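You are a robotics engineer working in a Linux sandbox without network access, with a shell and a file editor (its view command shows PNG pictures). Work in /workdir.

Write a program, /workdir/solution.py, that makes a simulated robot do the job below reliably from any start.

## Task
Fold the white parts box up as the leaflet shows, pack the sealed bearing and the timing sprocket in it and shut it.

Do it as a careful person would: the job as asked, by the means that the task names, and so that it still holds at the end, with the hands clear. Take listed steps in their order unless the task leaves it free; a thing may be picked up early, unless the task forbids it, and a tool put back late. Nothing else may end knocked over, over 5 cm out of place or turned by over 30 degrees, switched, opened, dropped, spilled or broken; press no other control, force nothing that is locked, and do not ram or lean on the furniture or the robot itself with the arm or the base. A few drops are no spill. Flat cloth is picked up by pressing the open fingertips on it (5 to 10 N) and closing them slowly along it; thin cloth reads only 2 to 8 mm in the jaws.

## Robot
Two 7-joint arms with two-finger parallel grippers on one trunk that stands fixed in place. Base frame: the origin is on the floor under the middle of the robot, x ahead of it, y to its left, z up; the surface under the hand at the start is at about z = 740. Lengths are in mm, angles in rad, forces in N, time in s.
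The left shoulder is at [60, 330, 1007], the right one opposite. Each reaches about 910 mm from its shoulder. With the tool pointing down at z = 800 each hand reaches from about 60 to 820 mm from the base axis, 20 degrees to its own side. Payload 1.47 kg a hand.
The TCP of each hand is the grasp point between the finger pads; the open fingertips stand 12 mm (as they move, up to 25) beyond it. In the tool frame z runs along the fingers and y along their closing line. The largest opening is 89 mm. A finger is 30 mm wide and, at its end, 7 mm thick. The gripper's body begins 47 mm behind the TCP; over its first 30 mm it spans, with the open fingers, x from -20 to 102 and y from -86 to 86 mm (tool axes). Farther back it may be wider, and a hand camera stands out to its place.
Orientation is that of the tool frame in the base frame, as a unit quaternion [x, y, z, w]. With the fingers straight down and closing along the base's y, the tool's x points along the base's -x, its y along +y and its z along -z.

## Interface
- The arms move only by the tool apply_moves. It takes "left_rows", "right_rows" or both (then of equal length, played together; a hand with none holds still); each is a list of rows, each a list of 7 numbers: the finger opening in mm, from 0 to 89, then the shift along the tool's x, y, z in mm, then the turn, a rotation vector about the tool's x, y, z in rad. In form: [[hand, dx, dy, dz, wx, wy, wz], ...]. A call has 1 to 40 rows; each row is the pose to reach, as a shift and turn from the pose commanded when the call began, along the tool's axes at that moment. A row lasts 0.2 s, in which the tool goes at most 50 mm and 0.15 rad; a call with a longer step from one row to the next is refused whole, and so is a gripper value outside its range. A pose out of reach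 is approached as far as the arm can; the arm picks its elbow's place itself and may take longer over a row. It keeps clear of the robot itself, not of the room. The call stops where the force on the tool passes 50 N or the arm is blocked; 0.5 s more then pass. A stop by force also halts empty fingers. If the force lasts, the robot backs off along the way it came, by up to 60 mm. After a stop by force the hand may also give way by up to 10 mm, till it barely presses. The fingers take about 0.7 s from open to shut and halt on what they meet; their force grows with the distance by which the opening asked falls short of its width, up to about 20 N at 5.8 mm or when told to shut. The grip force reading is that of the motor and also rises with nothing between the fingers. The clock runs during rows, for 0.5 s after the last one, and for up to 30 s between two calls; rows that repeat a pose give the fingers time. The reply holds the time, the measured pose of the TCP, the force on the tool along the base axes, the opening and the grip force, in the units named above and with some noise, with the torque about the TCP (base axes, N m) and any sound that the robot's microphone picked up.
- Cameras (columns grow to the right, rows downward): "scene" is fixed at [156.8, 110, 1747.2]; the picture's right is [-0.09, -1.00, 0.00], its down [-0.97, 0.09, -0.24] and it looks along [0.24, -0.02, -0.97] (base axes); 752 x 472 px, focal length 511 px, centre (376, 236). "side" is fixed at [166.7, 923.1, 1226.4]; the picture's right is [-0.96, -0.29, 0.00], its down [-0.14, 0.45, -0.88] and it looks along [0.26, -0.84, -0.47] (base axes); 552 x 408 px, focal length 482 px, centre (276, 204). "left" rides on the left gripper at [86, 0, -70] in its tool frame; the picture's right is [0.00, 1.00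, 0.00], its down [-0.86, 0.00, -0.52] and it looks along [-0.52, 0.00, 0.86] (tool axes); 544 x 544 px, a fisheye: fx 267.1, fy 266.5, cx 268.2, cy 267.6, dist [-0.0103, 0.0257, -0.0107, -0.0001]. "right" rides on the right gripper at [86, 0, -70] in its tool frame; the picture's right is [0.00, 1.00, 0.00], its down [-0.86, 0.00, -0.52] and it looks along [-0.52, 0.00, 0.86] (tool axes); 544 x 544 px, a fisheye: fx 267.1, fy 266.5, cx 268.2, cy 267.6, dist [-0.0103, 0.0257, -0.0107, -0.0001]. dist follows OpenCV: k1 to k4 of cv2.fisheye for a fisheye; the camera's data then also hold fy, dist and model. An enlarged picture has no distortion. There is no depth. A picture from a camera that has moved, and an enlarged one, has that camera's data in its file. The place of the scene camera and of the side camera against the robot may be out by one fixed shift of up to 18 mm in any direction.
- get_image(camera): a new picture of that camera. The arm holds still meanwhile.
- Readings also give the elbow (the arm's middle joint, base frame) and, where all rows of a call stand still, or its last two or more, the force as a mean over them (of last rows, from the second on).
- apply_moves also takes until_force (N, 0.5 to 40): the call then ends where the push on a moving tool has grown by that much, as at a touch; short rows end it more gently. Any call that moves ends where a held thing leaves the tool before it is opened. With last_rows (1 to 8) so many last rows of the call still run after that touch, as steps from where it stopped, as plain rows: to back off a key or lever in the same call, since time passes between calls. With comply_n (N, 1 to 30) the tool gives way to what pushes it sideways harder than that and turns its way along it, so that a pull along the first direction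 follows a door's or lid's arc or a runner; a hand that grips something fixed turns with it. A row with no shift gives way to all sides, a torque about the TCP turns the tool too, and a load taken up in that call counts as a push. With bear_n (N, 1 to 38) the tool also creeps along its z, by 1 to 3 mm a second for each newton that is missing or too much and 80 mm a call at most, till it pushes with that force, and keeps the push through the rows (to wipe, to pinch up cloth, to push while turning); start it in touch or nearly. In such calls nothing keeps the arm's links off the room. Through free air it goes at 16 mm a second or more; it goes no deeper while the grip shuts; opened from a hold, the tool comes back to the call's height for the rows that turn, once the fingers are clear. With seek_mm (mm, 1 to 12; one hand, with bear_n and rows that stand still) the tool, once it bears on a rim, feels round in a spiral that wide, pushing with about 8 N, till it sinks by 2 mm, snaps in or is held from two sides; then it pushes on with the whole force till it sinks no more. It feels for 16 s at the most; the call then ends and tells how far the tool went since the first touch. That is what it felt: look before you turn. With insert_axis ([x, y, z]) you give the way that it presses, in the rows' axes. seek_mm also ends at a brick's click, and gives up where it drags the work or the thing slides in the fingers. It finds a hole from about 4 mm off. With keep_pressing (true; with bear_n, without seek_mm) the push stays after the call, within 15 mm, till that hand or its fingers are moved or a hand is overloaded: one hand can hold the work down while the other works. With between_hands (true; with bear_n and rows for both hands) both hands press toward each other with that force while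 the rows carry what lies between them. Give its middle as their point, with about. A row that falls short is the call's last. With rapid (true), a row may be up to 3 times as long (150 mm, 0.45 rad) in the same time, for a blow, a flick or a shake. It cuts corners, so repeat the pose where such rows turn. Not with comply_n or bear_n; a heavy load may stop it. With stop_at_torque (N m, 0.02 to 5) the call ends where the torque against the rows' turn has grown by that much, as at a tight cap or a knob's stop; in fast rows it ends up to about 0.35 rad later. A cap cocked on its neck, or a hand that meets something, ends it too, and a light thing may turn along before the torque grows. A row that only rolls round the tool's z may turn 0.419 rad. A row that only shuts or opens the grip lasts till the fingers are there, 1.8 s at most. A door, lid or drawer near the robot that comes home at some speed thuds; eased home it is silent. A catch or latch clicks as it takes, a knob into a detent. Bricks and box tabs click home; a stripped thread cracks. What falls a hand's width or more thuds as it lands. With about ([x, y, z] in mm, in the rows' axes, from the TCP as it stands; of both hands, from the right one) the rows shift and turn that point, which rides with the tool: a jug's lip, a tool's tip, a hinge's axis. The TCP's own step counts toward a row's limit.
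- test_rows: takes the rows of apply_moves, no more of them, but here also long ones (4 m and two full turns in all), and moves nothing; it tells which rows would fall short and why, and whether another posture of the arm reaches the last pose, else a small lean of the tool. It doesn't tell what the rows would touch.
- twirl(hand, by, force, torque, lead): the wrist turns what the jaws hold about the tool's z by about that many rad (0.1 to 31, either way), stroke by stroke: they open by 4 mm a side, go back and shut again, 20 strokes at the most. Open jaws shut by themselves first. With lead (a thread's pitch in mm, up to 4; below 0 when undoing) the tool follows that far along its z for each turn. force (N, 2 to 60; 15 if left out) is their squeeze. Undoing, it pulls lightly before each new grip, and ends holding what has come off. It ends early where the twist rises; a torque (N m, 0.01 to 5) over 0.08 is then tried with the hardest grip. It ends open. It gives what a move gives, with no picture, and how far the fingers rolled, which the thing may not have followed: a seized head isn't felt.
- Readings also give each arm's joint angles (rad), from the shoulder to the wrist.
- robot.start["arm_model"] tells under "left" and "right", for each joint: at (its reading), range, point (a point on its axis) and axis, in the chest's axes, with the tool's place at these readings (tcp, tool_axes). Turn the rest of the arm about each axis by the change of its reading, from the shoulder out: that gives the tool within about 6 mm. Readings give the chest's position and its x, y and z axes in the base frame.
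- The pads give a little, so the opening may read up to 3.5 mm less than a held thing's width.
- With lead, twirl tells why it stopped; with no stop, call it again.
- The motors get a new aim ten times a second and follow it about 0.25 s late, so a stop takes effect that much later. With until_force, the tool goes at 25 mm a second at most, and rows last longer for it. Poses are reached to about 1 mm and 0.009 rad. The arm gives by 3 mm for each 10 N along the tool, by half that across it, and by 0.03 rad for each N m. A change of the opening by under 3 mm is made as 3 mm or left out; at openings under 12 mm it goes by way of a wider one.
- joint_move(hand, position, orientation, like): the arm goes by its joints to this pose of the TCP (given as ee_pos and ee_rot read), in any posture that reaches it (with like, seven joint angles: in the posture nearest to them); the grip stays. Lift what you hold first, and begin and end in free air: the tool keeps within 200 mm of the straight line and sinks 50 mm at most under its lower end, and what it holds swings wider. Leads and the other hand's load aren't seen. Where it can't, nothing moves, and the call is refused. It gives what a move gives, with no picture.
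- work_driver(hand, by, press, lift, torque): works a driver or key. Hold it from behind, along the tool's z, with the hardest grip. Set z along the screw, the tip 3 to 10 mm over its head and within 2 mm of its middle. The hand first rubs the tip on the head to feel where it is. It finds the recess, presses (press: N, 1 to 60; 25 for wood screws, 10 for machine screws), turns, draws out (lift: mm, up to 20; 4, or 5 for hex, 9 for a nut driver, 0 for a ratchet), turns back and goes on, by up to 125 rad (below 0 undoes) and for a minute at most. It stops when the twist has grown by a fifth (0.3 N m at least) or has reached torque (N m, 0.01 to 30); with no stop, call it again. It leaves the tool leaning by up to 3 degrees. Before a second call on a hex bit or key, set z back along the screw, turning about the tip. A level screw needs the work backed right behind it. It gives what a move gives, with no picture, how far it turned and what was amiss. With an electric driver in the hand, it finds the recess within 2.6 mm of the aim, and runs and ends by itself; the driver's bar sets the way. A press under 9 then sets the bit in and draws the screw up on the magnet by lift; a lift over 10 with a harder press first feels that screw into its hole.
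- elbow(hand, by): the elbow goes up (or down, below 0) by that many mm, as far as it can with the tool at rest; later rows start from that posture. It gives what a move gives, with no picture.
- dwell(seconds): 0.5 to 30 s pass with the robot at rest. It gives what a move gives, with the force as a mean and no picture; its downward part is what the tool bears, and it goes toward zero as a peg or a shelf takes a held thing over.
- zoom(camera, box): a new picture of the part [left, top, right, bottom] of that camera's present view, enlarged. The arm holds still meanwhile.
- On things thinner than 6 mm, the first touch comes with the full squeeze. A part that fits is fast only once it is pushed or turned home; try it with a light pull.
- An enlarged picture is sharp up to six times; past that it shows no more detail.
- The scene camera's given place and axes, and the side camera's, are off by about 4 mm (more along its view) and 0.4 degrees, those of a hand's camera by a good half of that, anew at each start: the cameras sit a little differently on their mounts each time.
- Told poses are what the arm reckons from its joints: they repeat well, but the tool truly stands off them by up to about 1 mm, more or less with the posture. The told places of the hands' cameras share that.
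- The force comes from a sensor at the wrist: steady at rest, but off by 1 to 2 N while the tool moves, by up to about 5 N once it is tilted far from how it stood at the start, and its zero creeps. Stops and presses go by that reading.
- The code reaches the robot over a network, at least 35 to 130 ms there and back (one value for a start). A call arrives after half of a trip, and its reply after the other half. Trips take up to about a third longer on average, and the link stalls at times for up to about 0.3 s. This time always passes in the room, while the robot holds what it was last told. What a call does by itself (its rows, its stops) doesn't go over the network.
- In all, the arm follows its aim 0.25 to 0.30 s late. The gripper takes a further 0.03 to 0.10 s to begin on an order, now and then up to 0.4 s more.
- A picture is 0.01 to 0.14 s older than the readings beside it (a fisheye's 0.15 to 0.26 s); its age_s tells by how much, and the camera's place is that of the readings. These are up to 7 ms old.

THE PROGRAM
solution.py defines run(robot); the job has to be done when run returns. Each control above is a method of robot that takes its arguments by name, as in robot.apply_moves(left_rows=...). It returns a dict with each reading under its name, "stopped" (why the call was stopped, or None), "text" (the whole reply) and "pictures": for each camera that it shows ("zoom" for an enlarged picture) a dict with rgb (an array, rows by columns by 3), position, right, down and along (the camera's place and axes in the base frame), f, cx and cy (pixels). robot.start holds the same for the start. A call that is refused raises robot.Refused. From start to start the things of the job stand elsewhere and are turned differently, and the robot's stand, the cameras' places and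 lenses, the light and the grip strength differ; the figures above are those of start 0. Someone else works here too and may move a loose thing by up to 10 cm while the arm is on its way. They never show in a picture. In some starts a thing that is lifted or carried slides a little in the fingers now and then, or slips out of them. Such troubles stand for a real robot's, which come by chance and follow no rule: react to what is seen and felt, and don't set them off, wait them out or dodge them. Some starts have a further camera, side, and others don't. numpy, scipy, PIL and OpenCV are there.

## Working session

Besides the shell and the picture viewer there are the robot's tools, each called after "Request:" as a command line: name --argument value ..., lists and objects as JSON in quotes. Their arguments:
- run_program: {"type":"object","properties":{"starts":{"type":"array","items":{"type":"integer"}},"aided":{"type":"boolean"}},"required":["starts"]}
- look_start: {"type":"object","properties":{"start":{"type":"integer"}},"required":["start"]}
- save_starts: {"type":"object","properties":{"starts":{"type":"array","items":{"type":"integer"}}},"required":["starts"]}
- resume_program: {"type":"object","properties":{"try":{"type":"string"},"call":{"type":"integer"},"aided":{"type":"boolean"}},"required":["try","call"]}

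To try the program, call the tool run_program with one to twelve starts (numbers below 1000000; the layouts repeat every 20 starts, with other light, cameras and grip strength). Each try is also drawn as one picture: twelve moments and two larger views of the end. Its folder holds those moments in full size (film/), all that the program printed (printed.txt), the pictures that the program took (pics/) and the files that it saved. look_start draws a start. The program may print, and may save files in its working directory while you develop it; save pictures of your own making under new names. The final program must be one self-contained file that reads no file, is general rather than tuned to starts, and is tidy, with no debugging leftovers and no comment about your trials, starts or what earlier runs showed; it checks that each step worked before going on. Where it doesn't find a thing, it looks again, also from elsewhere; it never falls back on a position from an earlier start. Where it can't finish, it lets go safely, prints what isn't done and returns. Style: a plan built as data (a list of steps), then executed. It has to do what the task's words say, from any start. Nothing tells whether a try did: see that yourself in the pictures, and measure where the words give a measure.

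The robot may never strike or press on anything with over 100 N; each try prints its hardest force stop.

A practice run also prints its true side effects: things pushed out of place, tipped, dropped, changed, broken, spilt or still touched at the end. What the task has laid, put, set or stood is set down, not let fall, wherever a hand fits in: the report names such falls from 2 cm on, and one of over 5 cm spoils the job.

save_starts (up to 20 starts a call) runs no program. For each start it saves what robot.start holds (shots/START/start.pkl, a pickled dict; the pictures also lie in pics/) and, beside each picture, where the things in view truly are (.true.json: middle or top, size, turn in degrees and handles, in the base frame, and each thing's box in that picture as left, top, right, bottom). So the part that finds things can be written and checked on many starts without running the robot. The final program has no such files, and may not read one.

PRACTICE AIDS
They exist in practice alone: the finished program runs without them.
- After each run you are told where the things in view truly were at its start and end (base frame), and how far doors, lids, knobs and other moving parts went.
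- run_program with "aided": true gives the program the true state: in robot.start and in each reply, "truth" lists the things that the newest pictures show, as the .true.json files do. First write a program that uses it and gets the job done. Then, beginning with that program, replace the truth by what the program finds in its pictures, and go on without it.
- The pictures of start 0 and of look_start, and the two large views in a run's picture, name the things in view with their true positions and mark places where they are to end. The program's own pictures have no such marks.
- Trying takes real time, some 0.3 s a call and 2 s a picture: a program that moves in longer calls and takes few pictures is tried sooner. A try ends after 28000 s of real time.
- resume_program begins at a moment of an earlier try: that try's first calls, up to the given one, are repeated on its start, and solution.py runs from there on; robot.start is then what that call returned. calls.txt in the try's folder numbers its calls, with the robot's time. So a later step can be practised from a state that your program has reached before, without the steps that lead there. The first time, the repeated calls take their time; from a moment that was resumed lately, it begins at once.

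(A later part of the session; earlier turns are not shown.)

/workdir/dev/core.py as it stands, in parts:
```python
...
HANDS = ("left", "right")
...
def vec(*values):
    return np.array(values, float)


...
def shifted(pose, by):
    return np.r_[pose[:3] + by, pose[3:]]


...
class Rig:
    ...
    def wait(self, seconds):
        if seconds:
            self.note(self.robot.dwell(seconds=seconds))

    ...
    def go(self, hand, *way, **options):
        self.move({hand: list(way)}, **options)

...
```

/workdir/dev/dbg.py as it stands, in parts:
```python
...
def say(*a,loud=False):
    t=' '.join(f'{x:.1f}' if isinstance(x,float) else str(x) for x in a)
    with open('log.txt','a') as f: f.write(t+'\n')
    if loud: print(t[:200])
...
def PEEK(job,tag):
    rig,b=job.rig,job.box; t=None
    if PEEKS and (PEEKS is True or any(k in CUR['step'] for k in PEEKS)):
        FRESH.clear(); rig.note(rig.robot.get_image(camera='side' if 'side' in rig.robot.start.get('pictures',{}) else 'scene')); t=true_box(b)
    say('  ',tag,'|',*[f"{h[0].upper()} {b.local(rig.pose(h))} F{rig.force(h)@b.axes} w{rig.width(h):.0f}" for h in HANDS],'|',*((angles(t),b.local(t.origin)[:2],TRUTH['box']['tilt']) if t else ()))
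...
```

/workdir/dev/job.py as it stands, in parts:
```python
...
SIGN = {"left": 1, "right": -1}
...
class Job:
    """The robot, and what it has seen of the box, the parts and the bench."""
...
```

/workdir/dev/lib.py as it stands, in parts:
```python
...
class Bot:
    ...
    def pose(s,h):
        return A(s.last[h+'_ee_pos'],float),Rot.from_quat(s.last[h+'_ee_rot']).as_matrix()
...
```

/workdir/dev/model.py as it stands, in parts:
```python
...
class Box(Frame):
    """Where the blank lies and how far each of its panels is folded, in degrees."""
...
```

Request:
resume_program --try "066_start76" --call 611 --aided true

```text
start 76: the program ran to its end; ended at 1109 s after 25 calls; force stops 0; side effects: parts carton back is still touched; parts carton flap is still touched; picture: runs/070_start76/film.png
truly, at the start (base frame, mm): white parts box middle [564.0, 100.0, 741.0], turned -2.0 degrees; sealed bearing middle [410.0, -139.0, 749.0], turned -41.0 degrees; white parts box inside top [564.0, 102.0, 743.0], turned -2.0 degrees; timing sprocket middle [536.0, -243.0, 750.0], turned -106.0 degrees; white parts box left side middle [452.0, 103.0, 741.0], turned to 0.0 degrees (shut 90.0, open 0.0); white parts box left back ear middle [456.0, 220.0, 741.0], turned to 0.0 degrees (shut 90.0, open 0.0); white parts box left front ear middle [449.0, -14.0, 741.0], turned to -0.0 degrees (shut 90.0, open 0.0); white parts box back wall middle [568.0, 217.0, 741.0], turned to -0.0 degrees (shut 90.0, open 0.0); white parts box inner wall middle [559.0, -75.0, 741.0], turned to 0.0 degrees (shut 90.0, open 0.0); white parts box front wall middle [561.0, -17.0, 741.0], turned to -0.0 degrees (shut 90.0, open 0.0); white parts box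 wall top middle [560.0, -46.0, 741.0], turned to -0.0 degrees (shut 90.0, open 0.0); white parts box left lid wing middle [469.0, 335.0, 741.0], turned to 0.0 degrees (shut 90.0, open 0.0); white parts box right side middle [676.0, 96.0, 741.0], turned to 0.0 degrees (shut 90.0, open 0.0); white parts box lid middle [571.0, 329.0, 741.0], turned to 0.0 degrees (shut 90.0, open 0.0); white parts box right back ear middle [680.0, 213.0, 741.0], turned to 0.0 degrees (shut 90.0, open 0.0); white parts box right front ear middle [673.0, -21.0, 741.0], turned to -0.0 degrees (shut 90.0, open 0.0)
truly, at the end (base frame, mm): white parts box middle [482.0, -90.0, 741.0], turned 0.0 degrees; sealed bearing middle [448.0, -89.0, 752.0], turned 21.0 degrees; white parts box inside top [482.0, -88.0, 743.0], turned 0.0 degrees; timing sprocket middle [516.0, -89.0, 753.0], turned -46.0 degrees; white parts box lid flap middle [482.0, -166.0, 803.0], turned to 97.3 degrees (shut 90.0, open 0.0); white parts box wall top middle [482.0, -178.0, 793.0], turned to 89.4 degrees (shut 90.0, open 0.0); white parts box back wall middle [482.0, 3.0, 767.0], turned to 86.7 degrees (shut 90.0, open 0.0); white parts box front wall middle [482.0, -182.0, 767.0], turned to 89.4 degrees (shut 90.0, open 0.0); white parts box inner wall middle [482.0, -174.0, 767.0], turned to 89.8 degrees (shut 90.0, open 0.0); white parts box right back ear middle [540.0, -1.0, 767.0], turned to 89.4 degrees (shut 90.0, open 0.0); white parts box left back ear middle [424.0, -1.0, 767.0], turned to 89.4 degrees (shut 90.0, open 0.0); white parts box left front ear middle [425.0, -178.0, 767.0], turned to 89.6 degrees (shut 90.0, open 0.0); white parts box right front ear middle [540.0, -178.0, 767.0], turned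 to 89.6 degrees (shut 90.0, open 0.0); white parts box lid middle [482.0, -80.0, 808.0], turned to 82.8 degrees (shut 90.0, open 0.0); white parts box left lid wing middle [402.0, -87.0, 789.0], turned to 96.5 degrees (shut 90.0, open 0.0); white parts box right lid wing middle [561.0, -87.0, 789.0], turned to 98.1 degrees (shut 90.0, open 0.0)
truly, parts that move: white parts box left side turns from 90 (shut) to 0 (open) degrees: 0 at the start, 0 to 145.5 on the way, 89.2 at the end; white parts box left back ear turns from 90 (shut) to 0 (open) degrees: 0 at the start, -25.9 to 170.3 on the way, 89.4 at the end; white parts box left front ear turns from 90 (shut) to 0 (open) degrees: -0 at the start, -25.9 to 169.8 on the way, 89.6 at the end; white parts box back wall turns from 90 (shut) to 0 (open) degrees: -0 at the start, -1.3 to 89.5 on the way, 86.7 at the end; white parts box inner wall turns from 90 (shut) to 0 (open) degrees: 0 at the start, 0 to 108.7 on the way, 89.8 at the end; white parts box front wall turns from 90 (shut) to 0 (open) degrees: -0 at the start, -0 to 90.7 on the way, 89.4 at the end; white parts box wall top turns from 90 (shut) to 0 (open) degrees: -0 at the start, -0 to 98.2 on the way, 89.4 at the end; white parts box left lid wing turns from 90 (shut) to 0 (open) degrees: 0 at the start, 0 to 169.8 on the way, 96.5 at the end
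```

```bash
cd /workdir/dev; cat > lgg <<'E'
#!/bin/bash
sed -E 's/Ef-[=?][0-9]+ Ef\+[=?][0-9]+ Eb-[=?][0-9]+ Eb\+[=?][0-9]+ //; s/S-[=?][0-9]+ S\+[=?][0-9]+ //; s/ +/ /g; s/\[ /[/g' /workdir/runs/$1*/log.txt | cut -c1-${2:-220}
E
chmod +x lgg; ./lgg 070
```

```text
left [482.5 75.8 763.4 180. 0.2 50.1 0. ] [0.8 0.5 -0.6 2.3 1.5 1.1 -1. ]
right [481.7 -185.9 777.9 -180. -0.1 -58. 0. ] [0. 0.4 -0.1 2.3 1.2 1.2 -1.1]
stop should be [482.1 -186.1 778.1 -180.2 -0.2 -58. 0. ]
 resumed | L [-0.3 165.5 23.4] F[-0. 0.5 -0.2] w0 R [-0.3 -96.2 37.9] F[-0.4 -0.8 1.7] w0 | F=89 T=89 I=90 B=28 L=34 W-=97 W+=98 P?57 [-0.2 0.4] 0
wall, lid (np.float64(0.34145818299483066), 35, -3)
 lift | L [0.2 158.2 39. ] F[0.1 0.6 -0.2] w0 R [-0.4 -96.2 38. ] F[-0.6 -0.7 1.5] w0 | F=89 T=89 I=90 B=34 L=34 W-=97 W+=98 P?57 [-0.2 0.4] 0
 lift | L [0. 140.9 57.8] F[-0. 0.5 0.2] w0 R [-0.4 -96.2 38. ] F[-0.8 -0.8 1.6] w0 | F=89 T=89 I=90 B=42 L=36 W-=97 W+=98 P?57 [-0.2 0.4] 0
 lift | L [0.2 116.7 67.4] F[0.4 1.2 0.6] w0 R [-0.4 -96.2 38. ] F[-0.5 -0.7 1.7] w0 | F=89 T=89 I=90 B=59 L=44 W-=97 W+=98 P?57 [-0.2 0.4] 0
 lift | L [-0.1 93. 67.7] F[1.1 1.8 1.6] w0 R [-0.3 -96.2 38. ] F[-0.5 -0.8 1.8] w0 | F=89 T=89 I=90 B=75 L=56 W-=97 W+=98 P?57 [-0.2 0.4] 0
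 lift | L [0.3 77.9 65. ] F[-0.7 1.3 1.6] w0 R [-0.4 -96.2 38. ] F[-0.6 -0.8 1.6] w0 | F=89 T=89 I=90 B=88 L=63 W-=97 W+=98 P=59 [-0.4 0.4] 0
 lift | L [0.2 44.6 78.7] F[-0.6 0.8 0.8] w0 R [-0.4 -96.2 38. ] F[-0.8 -0.9 1.8] w0 | F=89 T=89 I=90 B=90 L=64 W-=97 W+=98 P=59 [-0.4 0.4] 0
 a | L [0.3 45. 79.1] F[-0.2 0.7 0.8] w0 R [-0. -72.8 140.8] F[-0.3 -0.4 1.8] w0 | F=89 T=89 I=90 B=88 L=65 W-=97 W+=98 P=59 [-0.2 0.5] 0
 flap | L [0.4 44.8 78.9] F[0.1 0.4 0.2] w0 R [0. -86.8 103.3] F[-0.4 -0.5 2.2] w0 | F=89 T=89 I=90 B=86 L=72 W-=97 W+=98 P=59 [-0.4 0.4] 0
 b | L [-0.2 110.6 35.8] F[-0.3 0.6 0.3] w0 R [0. -86.8 103.4] F[-0.7 -0.4 2.1] w0 | F=89 T=89 I=90 B=85 L=73 W-=97 W+=98 P=59 [-0.4 0.4] 0
 c | L [0.5 97.7 37.4] F[1. 2.1 0. ] w0 R [-0.1 -86.9 103.4] F[-0.7 -1.1 2.2] w0 | F=89 T=89 I=90 B=88 L=70 W-=97 W+=98 P=64 [-0.4 0. ] 0
 aimed | L [0.3 98.7 37.2] F[-0.1 3.6 0.7] w0 R [0.4 -77.4 89.8] F[-0.6 -3.5 2.8] w0 | F=89 T=89 I=90 B=86 L=74 W-=97 W+=98 P=96 [-0.4 0. ] 0
 in | L [0.3 98.3 37.3] F[0.1 3.3 0.4] w0 R [0.4 -81.8 60.5] F[-1.5 -4. 2.5] w0 | F=89 T=89 I=90 B=87 L=83 W-=96 W+=98 P=97 [-0.4 0. ] 0
```

```bash
cd /workdir/dev; cat > x4.py <<'E'

def run(robot):
    job=Job(robot); rig=job.rig
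    for h in HANDS:
        rig.aim[h]=vec(0,0,0,180*SIGN[h],0,0,0); rig.aim[h]=rig.pose(h); say(h,rig.aim[h],np.array(rig.reading[h+'_joint angles']))
    CUR['step']='shut'
    box=job.box=Box(482.35,-89.7,-0.17,job.box.folds)
    PEEK(job,'resumed')
    def above(y, z):
        return box.pose((0, y, z), -180, (0, -30))
    rig.go("right", shifted(rig.aim["right"], box.axes @ (0, -15, 0)), speed=50.0); PEEK(job,'off')
    rig.go("right", above(-100, 100), above(-62, 100), speed=100.0); PEEK(job,'above')
    rig.go("right", above(-66, 54), speed=40.0, rest=2); PEEK(job,'down')
    rig.wait(8)
    rig.go("right", above(-66, 90), speed=30.0); PEEK(job,'up')
    rig.go("left", shifted(rig.aim["left"], box.axes @ (0, 30, 0)), speed=30.0); PEEK(job,'left off')
E
./mk -r 067_start76 'shut the lid' "PEEKS=['shut']" x4.py
```

```text
067_start76 shut the lid call 581
```

Request:
resume_program --try "066_start76" --call 618 --aided true

```text
start 76: the program ran to its end; ended at 1120 s after 12 calls; force stops 0; side effects: none; picture: runs/071_start76/film.png
truly, at the start (base frame, mm): white parts box middle [564.0, 100.0, 741.0], turned -2.0 degrees; sealed bearing middle [410.0, -139.0, 749.0], turned -41.0 degrees; white parts box inside top [564.0, 102.0, 743.0], turned -2.0 degrees; timing sprocket middle [536.0, -243.0, 750.0], turned -106.0 degrees; white parts box left side middle [452.0, 103.0, 741.0], turned to 0.0 degrees (shut 90.0, open 0.0); white parts box left back ear middle [456.0, 220.0, 741.0], turned to 0.0 degrees (shut 90.0, open 0.0); white parts box left front ear middle [449.0, -14.0, 741.0], turned to -0.0 degrees (shut 90.0, open 0.0); white parts box back wall middle [568.0, 217.0, 741.0], turned to -0.0 degrees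 (shut 90.0, open 0.0); white parts box inner wall middle [559.0, -75.0, 741.0], turned to 0.0 degrees (shut 90.0, open 0.0); white parts box front wall middle [561.0, -17.0, 741.0], turned to -0.0 degrees (shut 90.0, open 0.0); white parts box wall top middle [560.0, -46.0, 741.0], turned to -0.0 degrees (shut 90.0, open 0.0); white parts box left lid wing middle [469.0, 335.0, 741.0], turned to 0.0 degrees (shut 90.0, open 0.0); white parts box right side middle [676.0, 96.0, 741.0], turned to 0.0 degrees (shut 90.0, open 0.0); white parts box lid middle [571.0, 329.0, 741.0], turned to 0.0 degrees (shut 90.0, open 0.0); white parts box right back ear middle [680.0, 213.0, 741.0], turned to 0.0 degrees (shut 90.0, open 0.0); white parts box right front ear middle [673.0, -21.0, 741.0], turned to -0.0 degrees (shut 90.0, open 0.0)
truly, at the end (base frame, mm): white parts box middle [482.0, -90.0, 741.0], turned 0.0 degrees; sealed bearing middle [448.0, -89.0, 752.0], turned 21.0 degrees; white parts box back wall middle [482.0, 2.0, 767.0], turned to 87.6 degrees (shut 90.0, open 0.0); white parts box wall top middle [482.0, -179.0, 793.0], turned to 89.4 degrees (shut 90.0, open 0.0); white parts box lid flap middle [482.0, -170.0, 769.0], turned to 86.5 degrees (shut 90.0, open 0.0); white parts box inner wall middle [482.0, -175.0, 767.0], turned to 89.8 degrees (shut 90.0, open 0.0); white parts box front wall middle [482.0, -182.0, 767.0], turned to 89.4 degrees (shut 90.0, open 0.0); white parts box right back ear middle [540.0, -2.0, 767.0], turned to 89.5 degrees (shut 90.0, open 0.0); white parts box left back ear middle [424.0, -2.0, 767.0], turned to 89.5 degrees (shut 90.0, open 0.0); white parts box right front ear middle [540.0, -178.0, 767.0], turned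 to 89.6 degrees (shut 90.0, open 0.0); white parts box lid middle [482.0, -83.0, 791.0], turned to 93.2 degrees (shut 90.0, open 0.0); white parts box left lid wing middle [402.0, -86.0, 771.0], turned to 96.4 degrees (shut 90.0, open 0.0); white parts box right lid wing middle [561.0, -86.0, 771.0], turned to 97.8 degrees (shut 90.0, open 0.0); white parts box left side middle [395.0, -90.0, 767.0], turned to 89.4 degrees (shut 90.0, open 0.0); white parts box right side middle [569.0, -90.0, 767.0], turned to 89.4 degrees (shut 90.0, open 0.0); leaflet middle [890.0, 158.0, 873.0], turned -88.0 degrees
truly, parts that move: white parts box left side turns from 90 (shut) to 0 (open) degrees: 0 at the start, 0 to 89.4 on the way, 89.4 at the end; white parts box left back ear turns from 90 (shut) to 0 (open) degrees: 0 at the start, 0 to 89.6 on the way, 89.5 at the end; white parts box left front ear turns from 90 (shut) to 0 (open) degrees: -0 at the start, -0 to -0 on the way, -0 at the end; white parts box back wall turns from 90 (shut) to 0 (open) degrees: -0 at the start, -0 to 88.8 on the way, 87.6 at the end; white parts box inner wall turns from 90 (shut) to 0 (open) degrees: 0 at the start, 0 to 89.8 on the way, 89.8 at the end; white parts box front wall turns from 90 (shut) to 0 (open) degrees: -0 at the start, -0 to 89.4 on the way, 89.4 at the end; white parts box wall top turns from 90 (shut) to 0 (open) degrees: -0 at the start, -0 to 89.4 on the way, 89.4 at the end; white parts box left lid wing turns from 90 (shut) to 0 (open) degrees: 0 at the start, 0 to 96.8 on the way, 96.4 at the end
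```

```bash
cd /workdir/dev; ./lgg 071; sed -n 604,630p ../runs/071*/calls.txt | awk '{printf "%s:%s:%s ", $1,$2,substr($4,1,3)}'; ls ../runs/071*/pics
```

```text
left [482. 9.1 777.1 179.6 0. 49.9 0. ] [1. 0.5 -0.6 2.2 1.6 1. -0.9]
right [482.2 -171. 800.1 -180.2 -0.3 -44.9 0. ] [0.1 0.2 -0.1 2.3 1.1 0.9 -0.8]
 resumed | L [-0.7 98.8 37.1] F[0.3 3.3 0.3] w0 R [0.1 -81.3 60.1] F[-1.5 -3.7 2.4] w0 | F=89 T=89 I=90 B=87 L=82 W-=96 W+=98 P=98 [-0.2 0.3] 0
 off | L [-0.7 98.1 37. ] F[-0.1 2. 0.4] w0 R [-0.9 -95.2 60.1] F[-0.6 -0.2 1.6] w0 | F=89 T=89 I=90 B=87 L=82 W-=96 W+=98 P=92 [-0.5 -0.5] 0
 above | L [-0.6 98.2 36.9] F[0.4 0.9 0.1] w0 R [-0.2 -61. 100.2] F[-0.1 -0.3 2. ] w0 | F=89 T=89 I=90 B=87 L=82 W-=96 W+=98 P=92 [-0.3 -0.5] 0
 down | L [-0.6 98. 36.8] F[-0. 0.5 0.4] w0 R [-0.7 -64.7 54.3] F[-0.5 -0.1 2.5] w0 | F=89 T=89 I=90 B=88 L=93 W-=96 W+=98 P=86 [-0.1 -0.5] 0
 up | L [-0.6 98. 36.8] F[0.1 0.5 0.4] w0 R [-0.6 -65.1 89.6] F[-0.2 -0.2 1.6] w0 | F=89 T=89 I=90 B=88 L=93 W-=96 W+=98 P=86 [-0.1 -0.5] 0
 left off | L [-0.2 128. 36.8] F[0.2 0.3 0.2] w0 R [-0.5 -65.4 90.5] F[-0.2 -0.1 1.6] w0 | F=89 T=89 I=90 B=88 L=93 W-=96 W+=98 P=86 [-0.1 -0.5] 0
604:1069.8:app 605:1071.1:app 606:1073.7:app 607:1076.3:app 608:1076.5:get 609:1076.6:get 610:1078.3:app 611:1081.3:app 612:1087.8:app 613:1091.0:app 614:1093.5:app 615:1095.9:app 616:1097.6:app 617:1099.4:app 618:1101.7:app 619:1101.8:get 620:1102.9:app 621:1103.0:get 622:1104.7:app 623:1104.8:get 624:1107.1:app 625:1107.2:get 626:1115.9:dwe 627:1117.7:app 628:1117.9:get 629:1119.7:app 630:1119.8:get 679_scene.json
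679_scene.png
681_scene.json
681_scene.png
683_scene.json
683_scene.png
685_scene.json
685_scene.png
688_scene.json
688_scene.png
690_scene.json
690_scene.png
```

```bash
cd /workdir/dev; cat > x4.py <<'E'

def run(robot):
    job=Job(robot); rig=job.rig
    for h in HANDS:
        rig.aim[h]=vec(0,0,0,180*SIGN[h],0,0,0); rig.aim[h]=rig.pose(h); say(h,rig.aim[h],np.array(rig.reading[h+'_joint angles']))
    CUR['step']='shut'
    box=job.box=Box(482.35,-89.7,-0.17,job.box.folds)
    PEEK(job,'resumed')
    for t in (1,1,1,1,2,2,5,20):
        rig.wait(t); PEEK(job,t)
E
./mk -r 067_start76 'shut the lid' "PEEKS=['shut']" x4.py
```

```text
067_start76 shut the lid call 581
```

Request:
resume_program --try "066_start76" --call 624 --aided true

```text
start 76: the program ran to its end; ended at 1158 s after 17 calls; force stops 0; side effects: parts carton lid is still touched; picture: runs/072_start76/film.png
truly, at the start (base frame, mm): white parts box middle [564.0, 100.0, 741.0], turned -2.0 degrees; sealed bearing middle [410.0, -139.0, 749.0], turned -41.0 degrees; white parts box inside top [564.0, 102.0, 743.0], turned -2.0 degrees; timing sprocket middle [536.0, -243.0, 750.0], turned -106.0 degrees; white parts box left side middle [452.0, 103.0, 741.0], turned to 0.0 degrees (shut 90.0, open 0.0); white parts box left back ear middle [456.0, 220.0, 741.0], turned to 0.0 degrees (shut 90.0, open 0.0); white parts box left front ear middle [449.0, -14.0, 741.0], turned to -0.0 degrees (shut 90.0, open 0.0); white parts box back wall middle [568.0, 217.0, 741.0], turned to -0.0 degrees (shut 90.0, open 0.0); white parts box inner wall middle [559.0, -75.0, 741.0], turned to 0.0 degrees (shut 90.0, open 0.0); white parts box front wall middle [561.0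, -17.0, 741.0], turned to -0.0 degrees (shut 90.0, open 0.0); white parts box wall top middle [560.0, -46.0, 741.0], turned to -0.0 degrees (shut 90.0, open 0.0); white parts box left lid wing middle [469.0, 335.0, 741.0], turned to 0.0 degrees (shut 90.0, open 0.0); white parts box right side middle [676.0, 96.0, 741.0], turned to 0.0 degrees (shut 90.0, open 0.0); white parts box lid middle [571.0, 329.0, 741.0], turned to 0.0 degrees (shut 90.0, open 0.0); white parts box right back ear middle [680.0, 213.0, 741.0], turned to 0.0 degrees (shut 90.0, open 0.0); white parts box right front ear middle [673.0, -21.0, 741.0], turned to -0.0 degrees (shut 90.0, open 0.0)
truly, at the end (base frame, mm): white parts box middle [482.0, -91.0, 741.0], turned 0.0 degrees; sealed bearing middle [447.0, -89.0, 752.0], turned 21.0 degrees; white parts box inside top [482.0, -89.0, 743.0], turned 0.0 degrees; timing sprocket middle [516.0, -89.0, 753.0], turned -46.0 degrees; white parts box back wall middle [482.0, 17.0, 761.0], turned to 49.7 degrees (shut 90.0, open 0.0); white parts box wall top middle [482.0, -179.0, 793.0], turned to 89.4 degrees (shut 90.0, open 0.0); white parts box lid middle [482.0, 27.0, 867.0], turned to 44.7 degrees (shut 90.0, open 0.0); white parts box inner wall middle [482.0, -175.0, 767.0], turned to 89.8 degrees (shut 90.0, open 0.0); white parts box front wall middle [482.0, -183.0, 767.0], turned to 89.4 degrees (shut 90.0, open 0.0); white parts box right back ear middle [540.0, -2.0, 767.0], turned to 89.3 degrees (shut 90.0, open 0.0); white parts box left back ear middle [424.0, -2.0, 767.0], turned to 89.3 degrees (shut 90.0, open 0.0); white parts box right front ear middle [540.0, -179.0, 767.0], turned to 89.6 degrees (shut 90.0, open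 0.0); white parts box right lid wing middle [561.0, 7.0, 869.0], turned to 97.8 degrees (shut 90.0, open 0.0); white parts box left lid wing middle [402.0, 7.0, 869.0], turned to 96.3 degrees (shut 90.0, open 0.0); white parts box left side middle [395.0, -91.0, 767.0], turned to 89.2 degrees (shut 90.0, open 0.0); white parts box right side middle [569.0, -91.0, 767.0], turned to 89.2 degrees (shut 90.0, open 0.0)
truly, parts that move: white parts box left side turns from 90 (shut) to 0 (open) degrees: 0 at the start, 0 to 89.2 on the way, 89.2 at the end; white parts box left back ear turns from 90 (shut) to 0 (open) degrees: 0 at the start, 0 to 89.3 on the way, 89.3 at the end; white parts box left front ear turns from 90 (shut) to 0 (open) degrees: -0 at the start, -0 to -0 on the way, -0 at the end; white parts box back wall turns from 90 (shut) to 0 (open) degrees: -0 at the start, -0 to 87 on the way, 49.7 at the end; white parts box inner wall turns from 90 (shut) to 0 (open) degrees: 0 at the start, 0 to 89.8 on the way, 89.8 at the end; white parts box front wall turns from 90 (shut) to 0 (open) degrees: -0 at the start, -0 to 89.4 on the way, 89.4 at the end; white parts box wall top turns from 90 (shut) to 0 (open) degrees: -0 at the start, -0 to 89.4 on the way, 89.4 at the end; white parts box left lid wing turns from 90 (shut) to 0 (open) degrees: 0 at the start, 0 to 96.5 on the way, 96.3 at the end
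```

```bash
cd /workdir/dev; ./lgg 072
```

```text
left [482.1 38.3 777.1 179.6 0. 49.9 0. ] [0.9 0.5 -0.6 2.2 1.6 1.1 -0.9]
right [481.8 -155.5 830. -179.9 0. -29.9 0. ] [0.2 0.1 -0.1 2.4 0.8 0.8 -0.4]
 resumed | L [-0.6 128. 37.1] F[0.2 0.3 0.2] w0 R [-0.4 -65.8 90. ] F[-0.4 -0.2 1.7] w0 | F=89 T=89 I=90 B=50 L=45 W-=96 W+=98 P?57 [-0.5 -1.1] 0
 1 | L [-0.6 128.1 37.2] F[0.1 0.9 0.3] w0 R [-0.4 -65.7 90.1] F[-0.3 -0.1 1.6] w0 | F=89 T=89 I=90 B=50 L=45 W-=96 W+=98 P?57 [-0.5 -1.1] 0
 1 | L [-0.6 128.1 37.2] F[0.3 0.9 0.3] w0 R [-0.4 -65.7 90.1] F[-0.4 -0.1 1.6] w0 | F=89 T=89 I=90 B=50 L=45 W-=96 W+=98 P?57 [-0.5 -1.1] 0
 1 | L [-0.6 128.1 37.2] F[0.2 0.7 0.3] w0 R [-0.4 -65.7 90.1] F[-0.6 0.1 1.6] w0 | F=89 T=89 I=90 B=50 L=45 W-=96 W+=98 P?57 [-0.5 -1.1] 0
 1 | L [-0.6 128.1 37.2] F[0.3 0.9 0.1] w0 R [-0.4 -65.7 90. ] F[-0.4 -0.3 1.7] w0 | F=89 T=89 I=90 B=50 L=45 W-=96 W+=98 P?57 [-0.5 -1.1] 0
 2 | L [-0.6 128.1 37.2] F[0.2 1. 0.3] w0 R [-0.4 -65.7 90.1] F[-0.6 -0.1 1.6] w0 | F=89 T=89 I=90 B=50 L=45 W-=96 W+=98 P?57 [-0.5 -1.1] 0
 2 | L [-0.6 128.1 37.2] F[0.1 0.8 0.3] w0 R [-0.4 -65.7 90.1] F[-0.4 -0.3 1.7] w0 | F=89 T=89 I=90 B=50 L=45 W-=96 W+=98 P?57 [-0.5 -1.1] 0
 5 | L [-0.6 128.1 37.2] F[0.2 1. 0.3] w0 R [-0.4 -65.7 90.1] F[-0.4 -0.3 1.7] w0 | F=89 T=89 I=90 B=50 L=45 W-=96 W+=98 P?57 [-0.5 -1.1] 0
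 20 | L [-0.6 128. 37.2] F[0.4 0.7 0.3] w0 R [-0.4 -65.7 90.1] F[-0.7 -0.1 1.7] w0 | F=89 T=89 I=90 B=50 L=45 W-=96 W+=98 P?57 [-0.5 -1.1] 0
```

Request:
resume_program --try "066_start76" --call 619 --aided true

```text
start 76: the program ran to its end; ended at 1142 s after 17 calls; force stops 0; side effects: parts carton back is still touched; parts carton flap is still touched; picture: runs/073_start76/film.png
truly, at the start (base frame, mm): white parts box middle [564.0, 100.0, 741.0], turned -2.0 degrees; sealed bearing middle [410.0, -139.0, 749.0], turned -41.0 degrees; white parts box inside top [564.0, 102.0, 743.0], turned -2.0 degrees; timing sprocket middle [536.0, -243.0, 750.0], turned -106.0 degrees; white parts box left side middle [452.0, 103.0, 741.0], turned to 0.0 degrees (shut 90.0, open 0.0); white parts box left back ear middle [456.0, 220.0, 741.0], turned to 0.0 degrees (shut 90.0, open 0.0); white parts box left front ear middle [449.0, -14.0, 741.0], turned to -0.0 degrees (shut 90.0, open 0.0); white parts box back wall middle [568.0, 217.0, 741.0], turned to -0.0 degrees (shut 90.0, open 0.0); white parts box inner wall middle [559.0, -75.0, 741.0], turned to 0.0 degrees (shut 90.0, open 0.0); white parts box front wall middle [561.0, -17.0, 741.0], turned to -0.0 degrees (shut 90.0, open 0.0); white parts box wall top middle [560.0, -46.0, 741.0], turned to -0.0 degrees (shut 90.0, open 0.0); white parts box left lid wing middle [469.0, 335.0, 741.0], turned to 0.0 degrees (shut 90.0, open 0.0); white parts box right side middle [676.0, 96.0, 741.0], turned to 0.0 degrees (shut 90.0, open 0.0); white parts box lid middle [571.0, 329.0, 741.0], turned to 0.0 degrees (shut 90.0, open 0.0); white parts box right back ear middle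 [680.0, 213.0, 741.0], turned to 0.0 degrees (shut 90.0, open 0.0); white parts box right front ear middle [673.0, -21.0, 741.0], turned to -0.0 degrees (shut 90.0, open 0.0)
truly, at the end (base frame, mm): white parts box middle [482.0, -90.0, 741.0], turned 0.0 degrees; timing sprocket middle [516.0, -89.0, 753.0], turned -46.0 degrees; white parts box lid flap middle [482.0, -173.0, 815.0], turned to 76.5 degrees (shut 90.0, open 0.0); white parts box wall top middle [482.0, -179.0, 793.0], turned to 89.4 degrees (shut 90.0, open 0.0); white parts box back wall middle [482.0, 3.0, 767.0], turned to 86.5 degrees (shut 90.0, open 0.0); white parts box front wall middle [482.0, -182.0, 767.0], turned to 89.4 degrees (shut 90.0, open 0.0); white parts box inner wall middle [482.0, -175.0, 767.0], turned to 89.8 degrees (shut 90.0, open 0.0); white parts box right back ear middle [540.0, -2.0, 767.0], turned to 89.4 degrees (shut 90.0, open 0.0); white parts box right front ear middle [540.0, -179.0, 767.0], turned to 89.6 degrees (shut 90.0, open 0.0); white parts box lid middle [482.0, -80.0, 813.0], turned to 79.6 degrees (shut 90.0, open 0.0); white parts box right lid wing middle [561.0, -88.0, 795.0], turned to 98.0 degrees (shut 90.0, open 0.0); white parts box left lid wing middle [402.0, -88.0, 795.0], turned to 96.5 degrees (shut 90.0, open 0.0); white parts box right side middle [569.0, -90.0, 767.0], turned to 89.2 degrees (shut 90.0, open 0.0); white parts box left side middle [395.0, -91.0, 767.0], turned to 89.2 degrees (shut 90.0, open 0.0); leaflet middle [890.0, 158.0, 873.0], turned -88.0 degrees
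truly, parts that move: white parts box left side turns from 90 (shut) to 0 (open) degrees: 0 at the start, 0 to 89.2 on the way, 89.2 at the end; white parts box left back ear turns from 90 (shut) to 0 (open) degrees: 0 at the start, 0 to 0 on the way, 0 at the end; white parts box left front ear turns from 90 (shut) to 0 (open) degrees: -0 at the start, -0 to -0 on the way, -0 at the end; white parts box back wall turns from 90 (shut) to 0 (open) degrees: -0 at the start, -0 to 87 on the way, 86.5 at the end; white parts box inner wall turns from 90 (shut) to 0 (open) degrees: 0 at the start, 0 to 89.8 on the way, 89.8 at the end; white parts box front wall turns from 90 (shut) to 0 (open) degrees: -0 at the start, -0 to 89.4 on the way, 89.4 at the end; white parts box wall top turns from 90 (shut) to 0 (open) degrees: -0 at the start, -0 to 89.4 on the way, 89.4 at the end; white parts box left lid wing turns from 90 (shut) to 0 (open) degrees: 0 at the start, 0 to 96.5 on the way, 96.5 at the end
```

```bash
cd /workdir/dev; ./lgg 073
```

```text
left [481.8 7.9 777.3 179.6 0. 50.1 0. ] [1. 0.5 -0.6 2.2 1.6 1. -0.9]
right [481.8 -185.1 800.3 -180.2 -0.5 -45. 0. ] [0.1 0.2 -0.1 2.3 1.1 1. -0.9]
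 resumed | L [-0.9 97.6 37.3] F[0.2 1.1 0.6] w0 R [-0.3 -95.4 60.3] F[-0.7 -0.9 2.2] w0 | F=89 T=89 I=90 B=87 L=79 W-=96 W+=98 P=77 [-0.5 -0.7] 0
 1 | L [-0.6 98. 37. ] F[0.2 0.8 0.2] w0 R [-0.3 -95.3 60.1] F[-0.4 -0.8 2.3] w0 | F=89 T=89 I=90 B=87 L=80 W-=96 W+=98 P=77 [-0.5 -0.7] 0
 1 | L [-0.6 98. 37. ] F[0.1 0.8 0.2] w0 R [-0.3 -95.3 60.1] F[-0.3 -0.7 2.3] w0 | F=89 T=89 I=90 B=87 L=80 W-=96 W+=98 P=77 [-0.5 -0.7] 0
 1 | L [-0.6 98. 37. ] F[0.1 0.9 0.2] w0 R [-0.3 -95.3 60.1] F[-0.5 -0.7 2.4] w0 | F=89 T=89 I=90 B=87 L=80 W-=96 W+=98 P=77 [-0.5 -0.7] 0
 1 | L [-0.6 98. 37. ] F[-0. 0.8 0.3] w0 R [-0.3 -95.3 60.1] F[-0.4 -0.8 2.3] w0 | F=89 T=89 I=90 B=87 L=80 W-=96 W+=98 P=77 [-0.5 -0.7] 0
 2 | L [-0.6 98. 37. ] F[0.1 0.9 0.2] w0 R [-0.3 -95.3 60.1] F[-0.4 -0.8 2.2] w0 | F=89 T=89 I=90 B=87 L=80 W-=96 W+=98 P=76 [-0.5 -0.7] 0
 2 | L [-0.6 98. 37. ] F[0.1 0.9 0.2] w0 R [-0.3 -95.3 60.1] F[-0.4 -0.7 2.4] w0 | F=89 T=89 I=90 B=87 L=80 W-=96 W+=98 P=76 [-0.5 -0.7] 0
 5 | L [-0.6 98.1 37. ] F[0.3 0.9 0.2] w0 R [-0.3 -95.3 60.1] F[-0.5 -0.6 2.5] w0 | F=89 T=89 I=90 B=86 L=80 W-=96 W+=98 P=76 [-0.5 -0.7] 0
 20 | L [-0.6 98.1 37. ] F[0.3 1. 0. ] w0 R [-0.3 -95.3 60.1] F[-0.8 -0.9 2.3] w0 | F=89 T=89 I=90 B=86 L=80 W-=96 W+=98 P=76 [-0.5 -0.7] 0
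```

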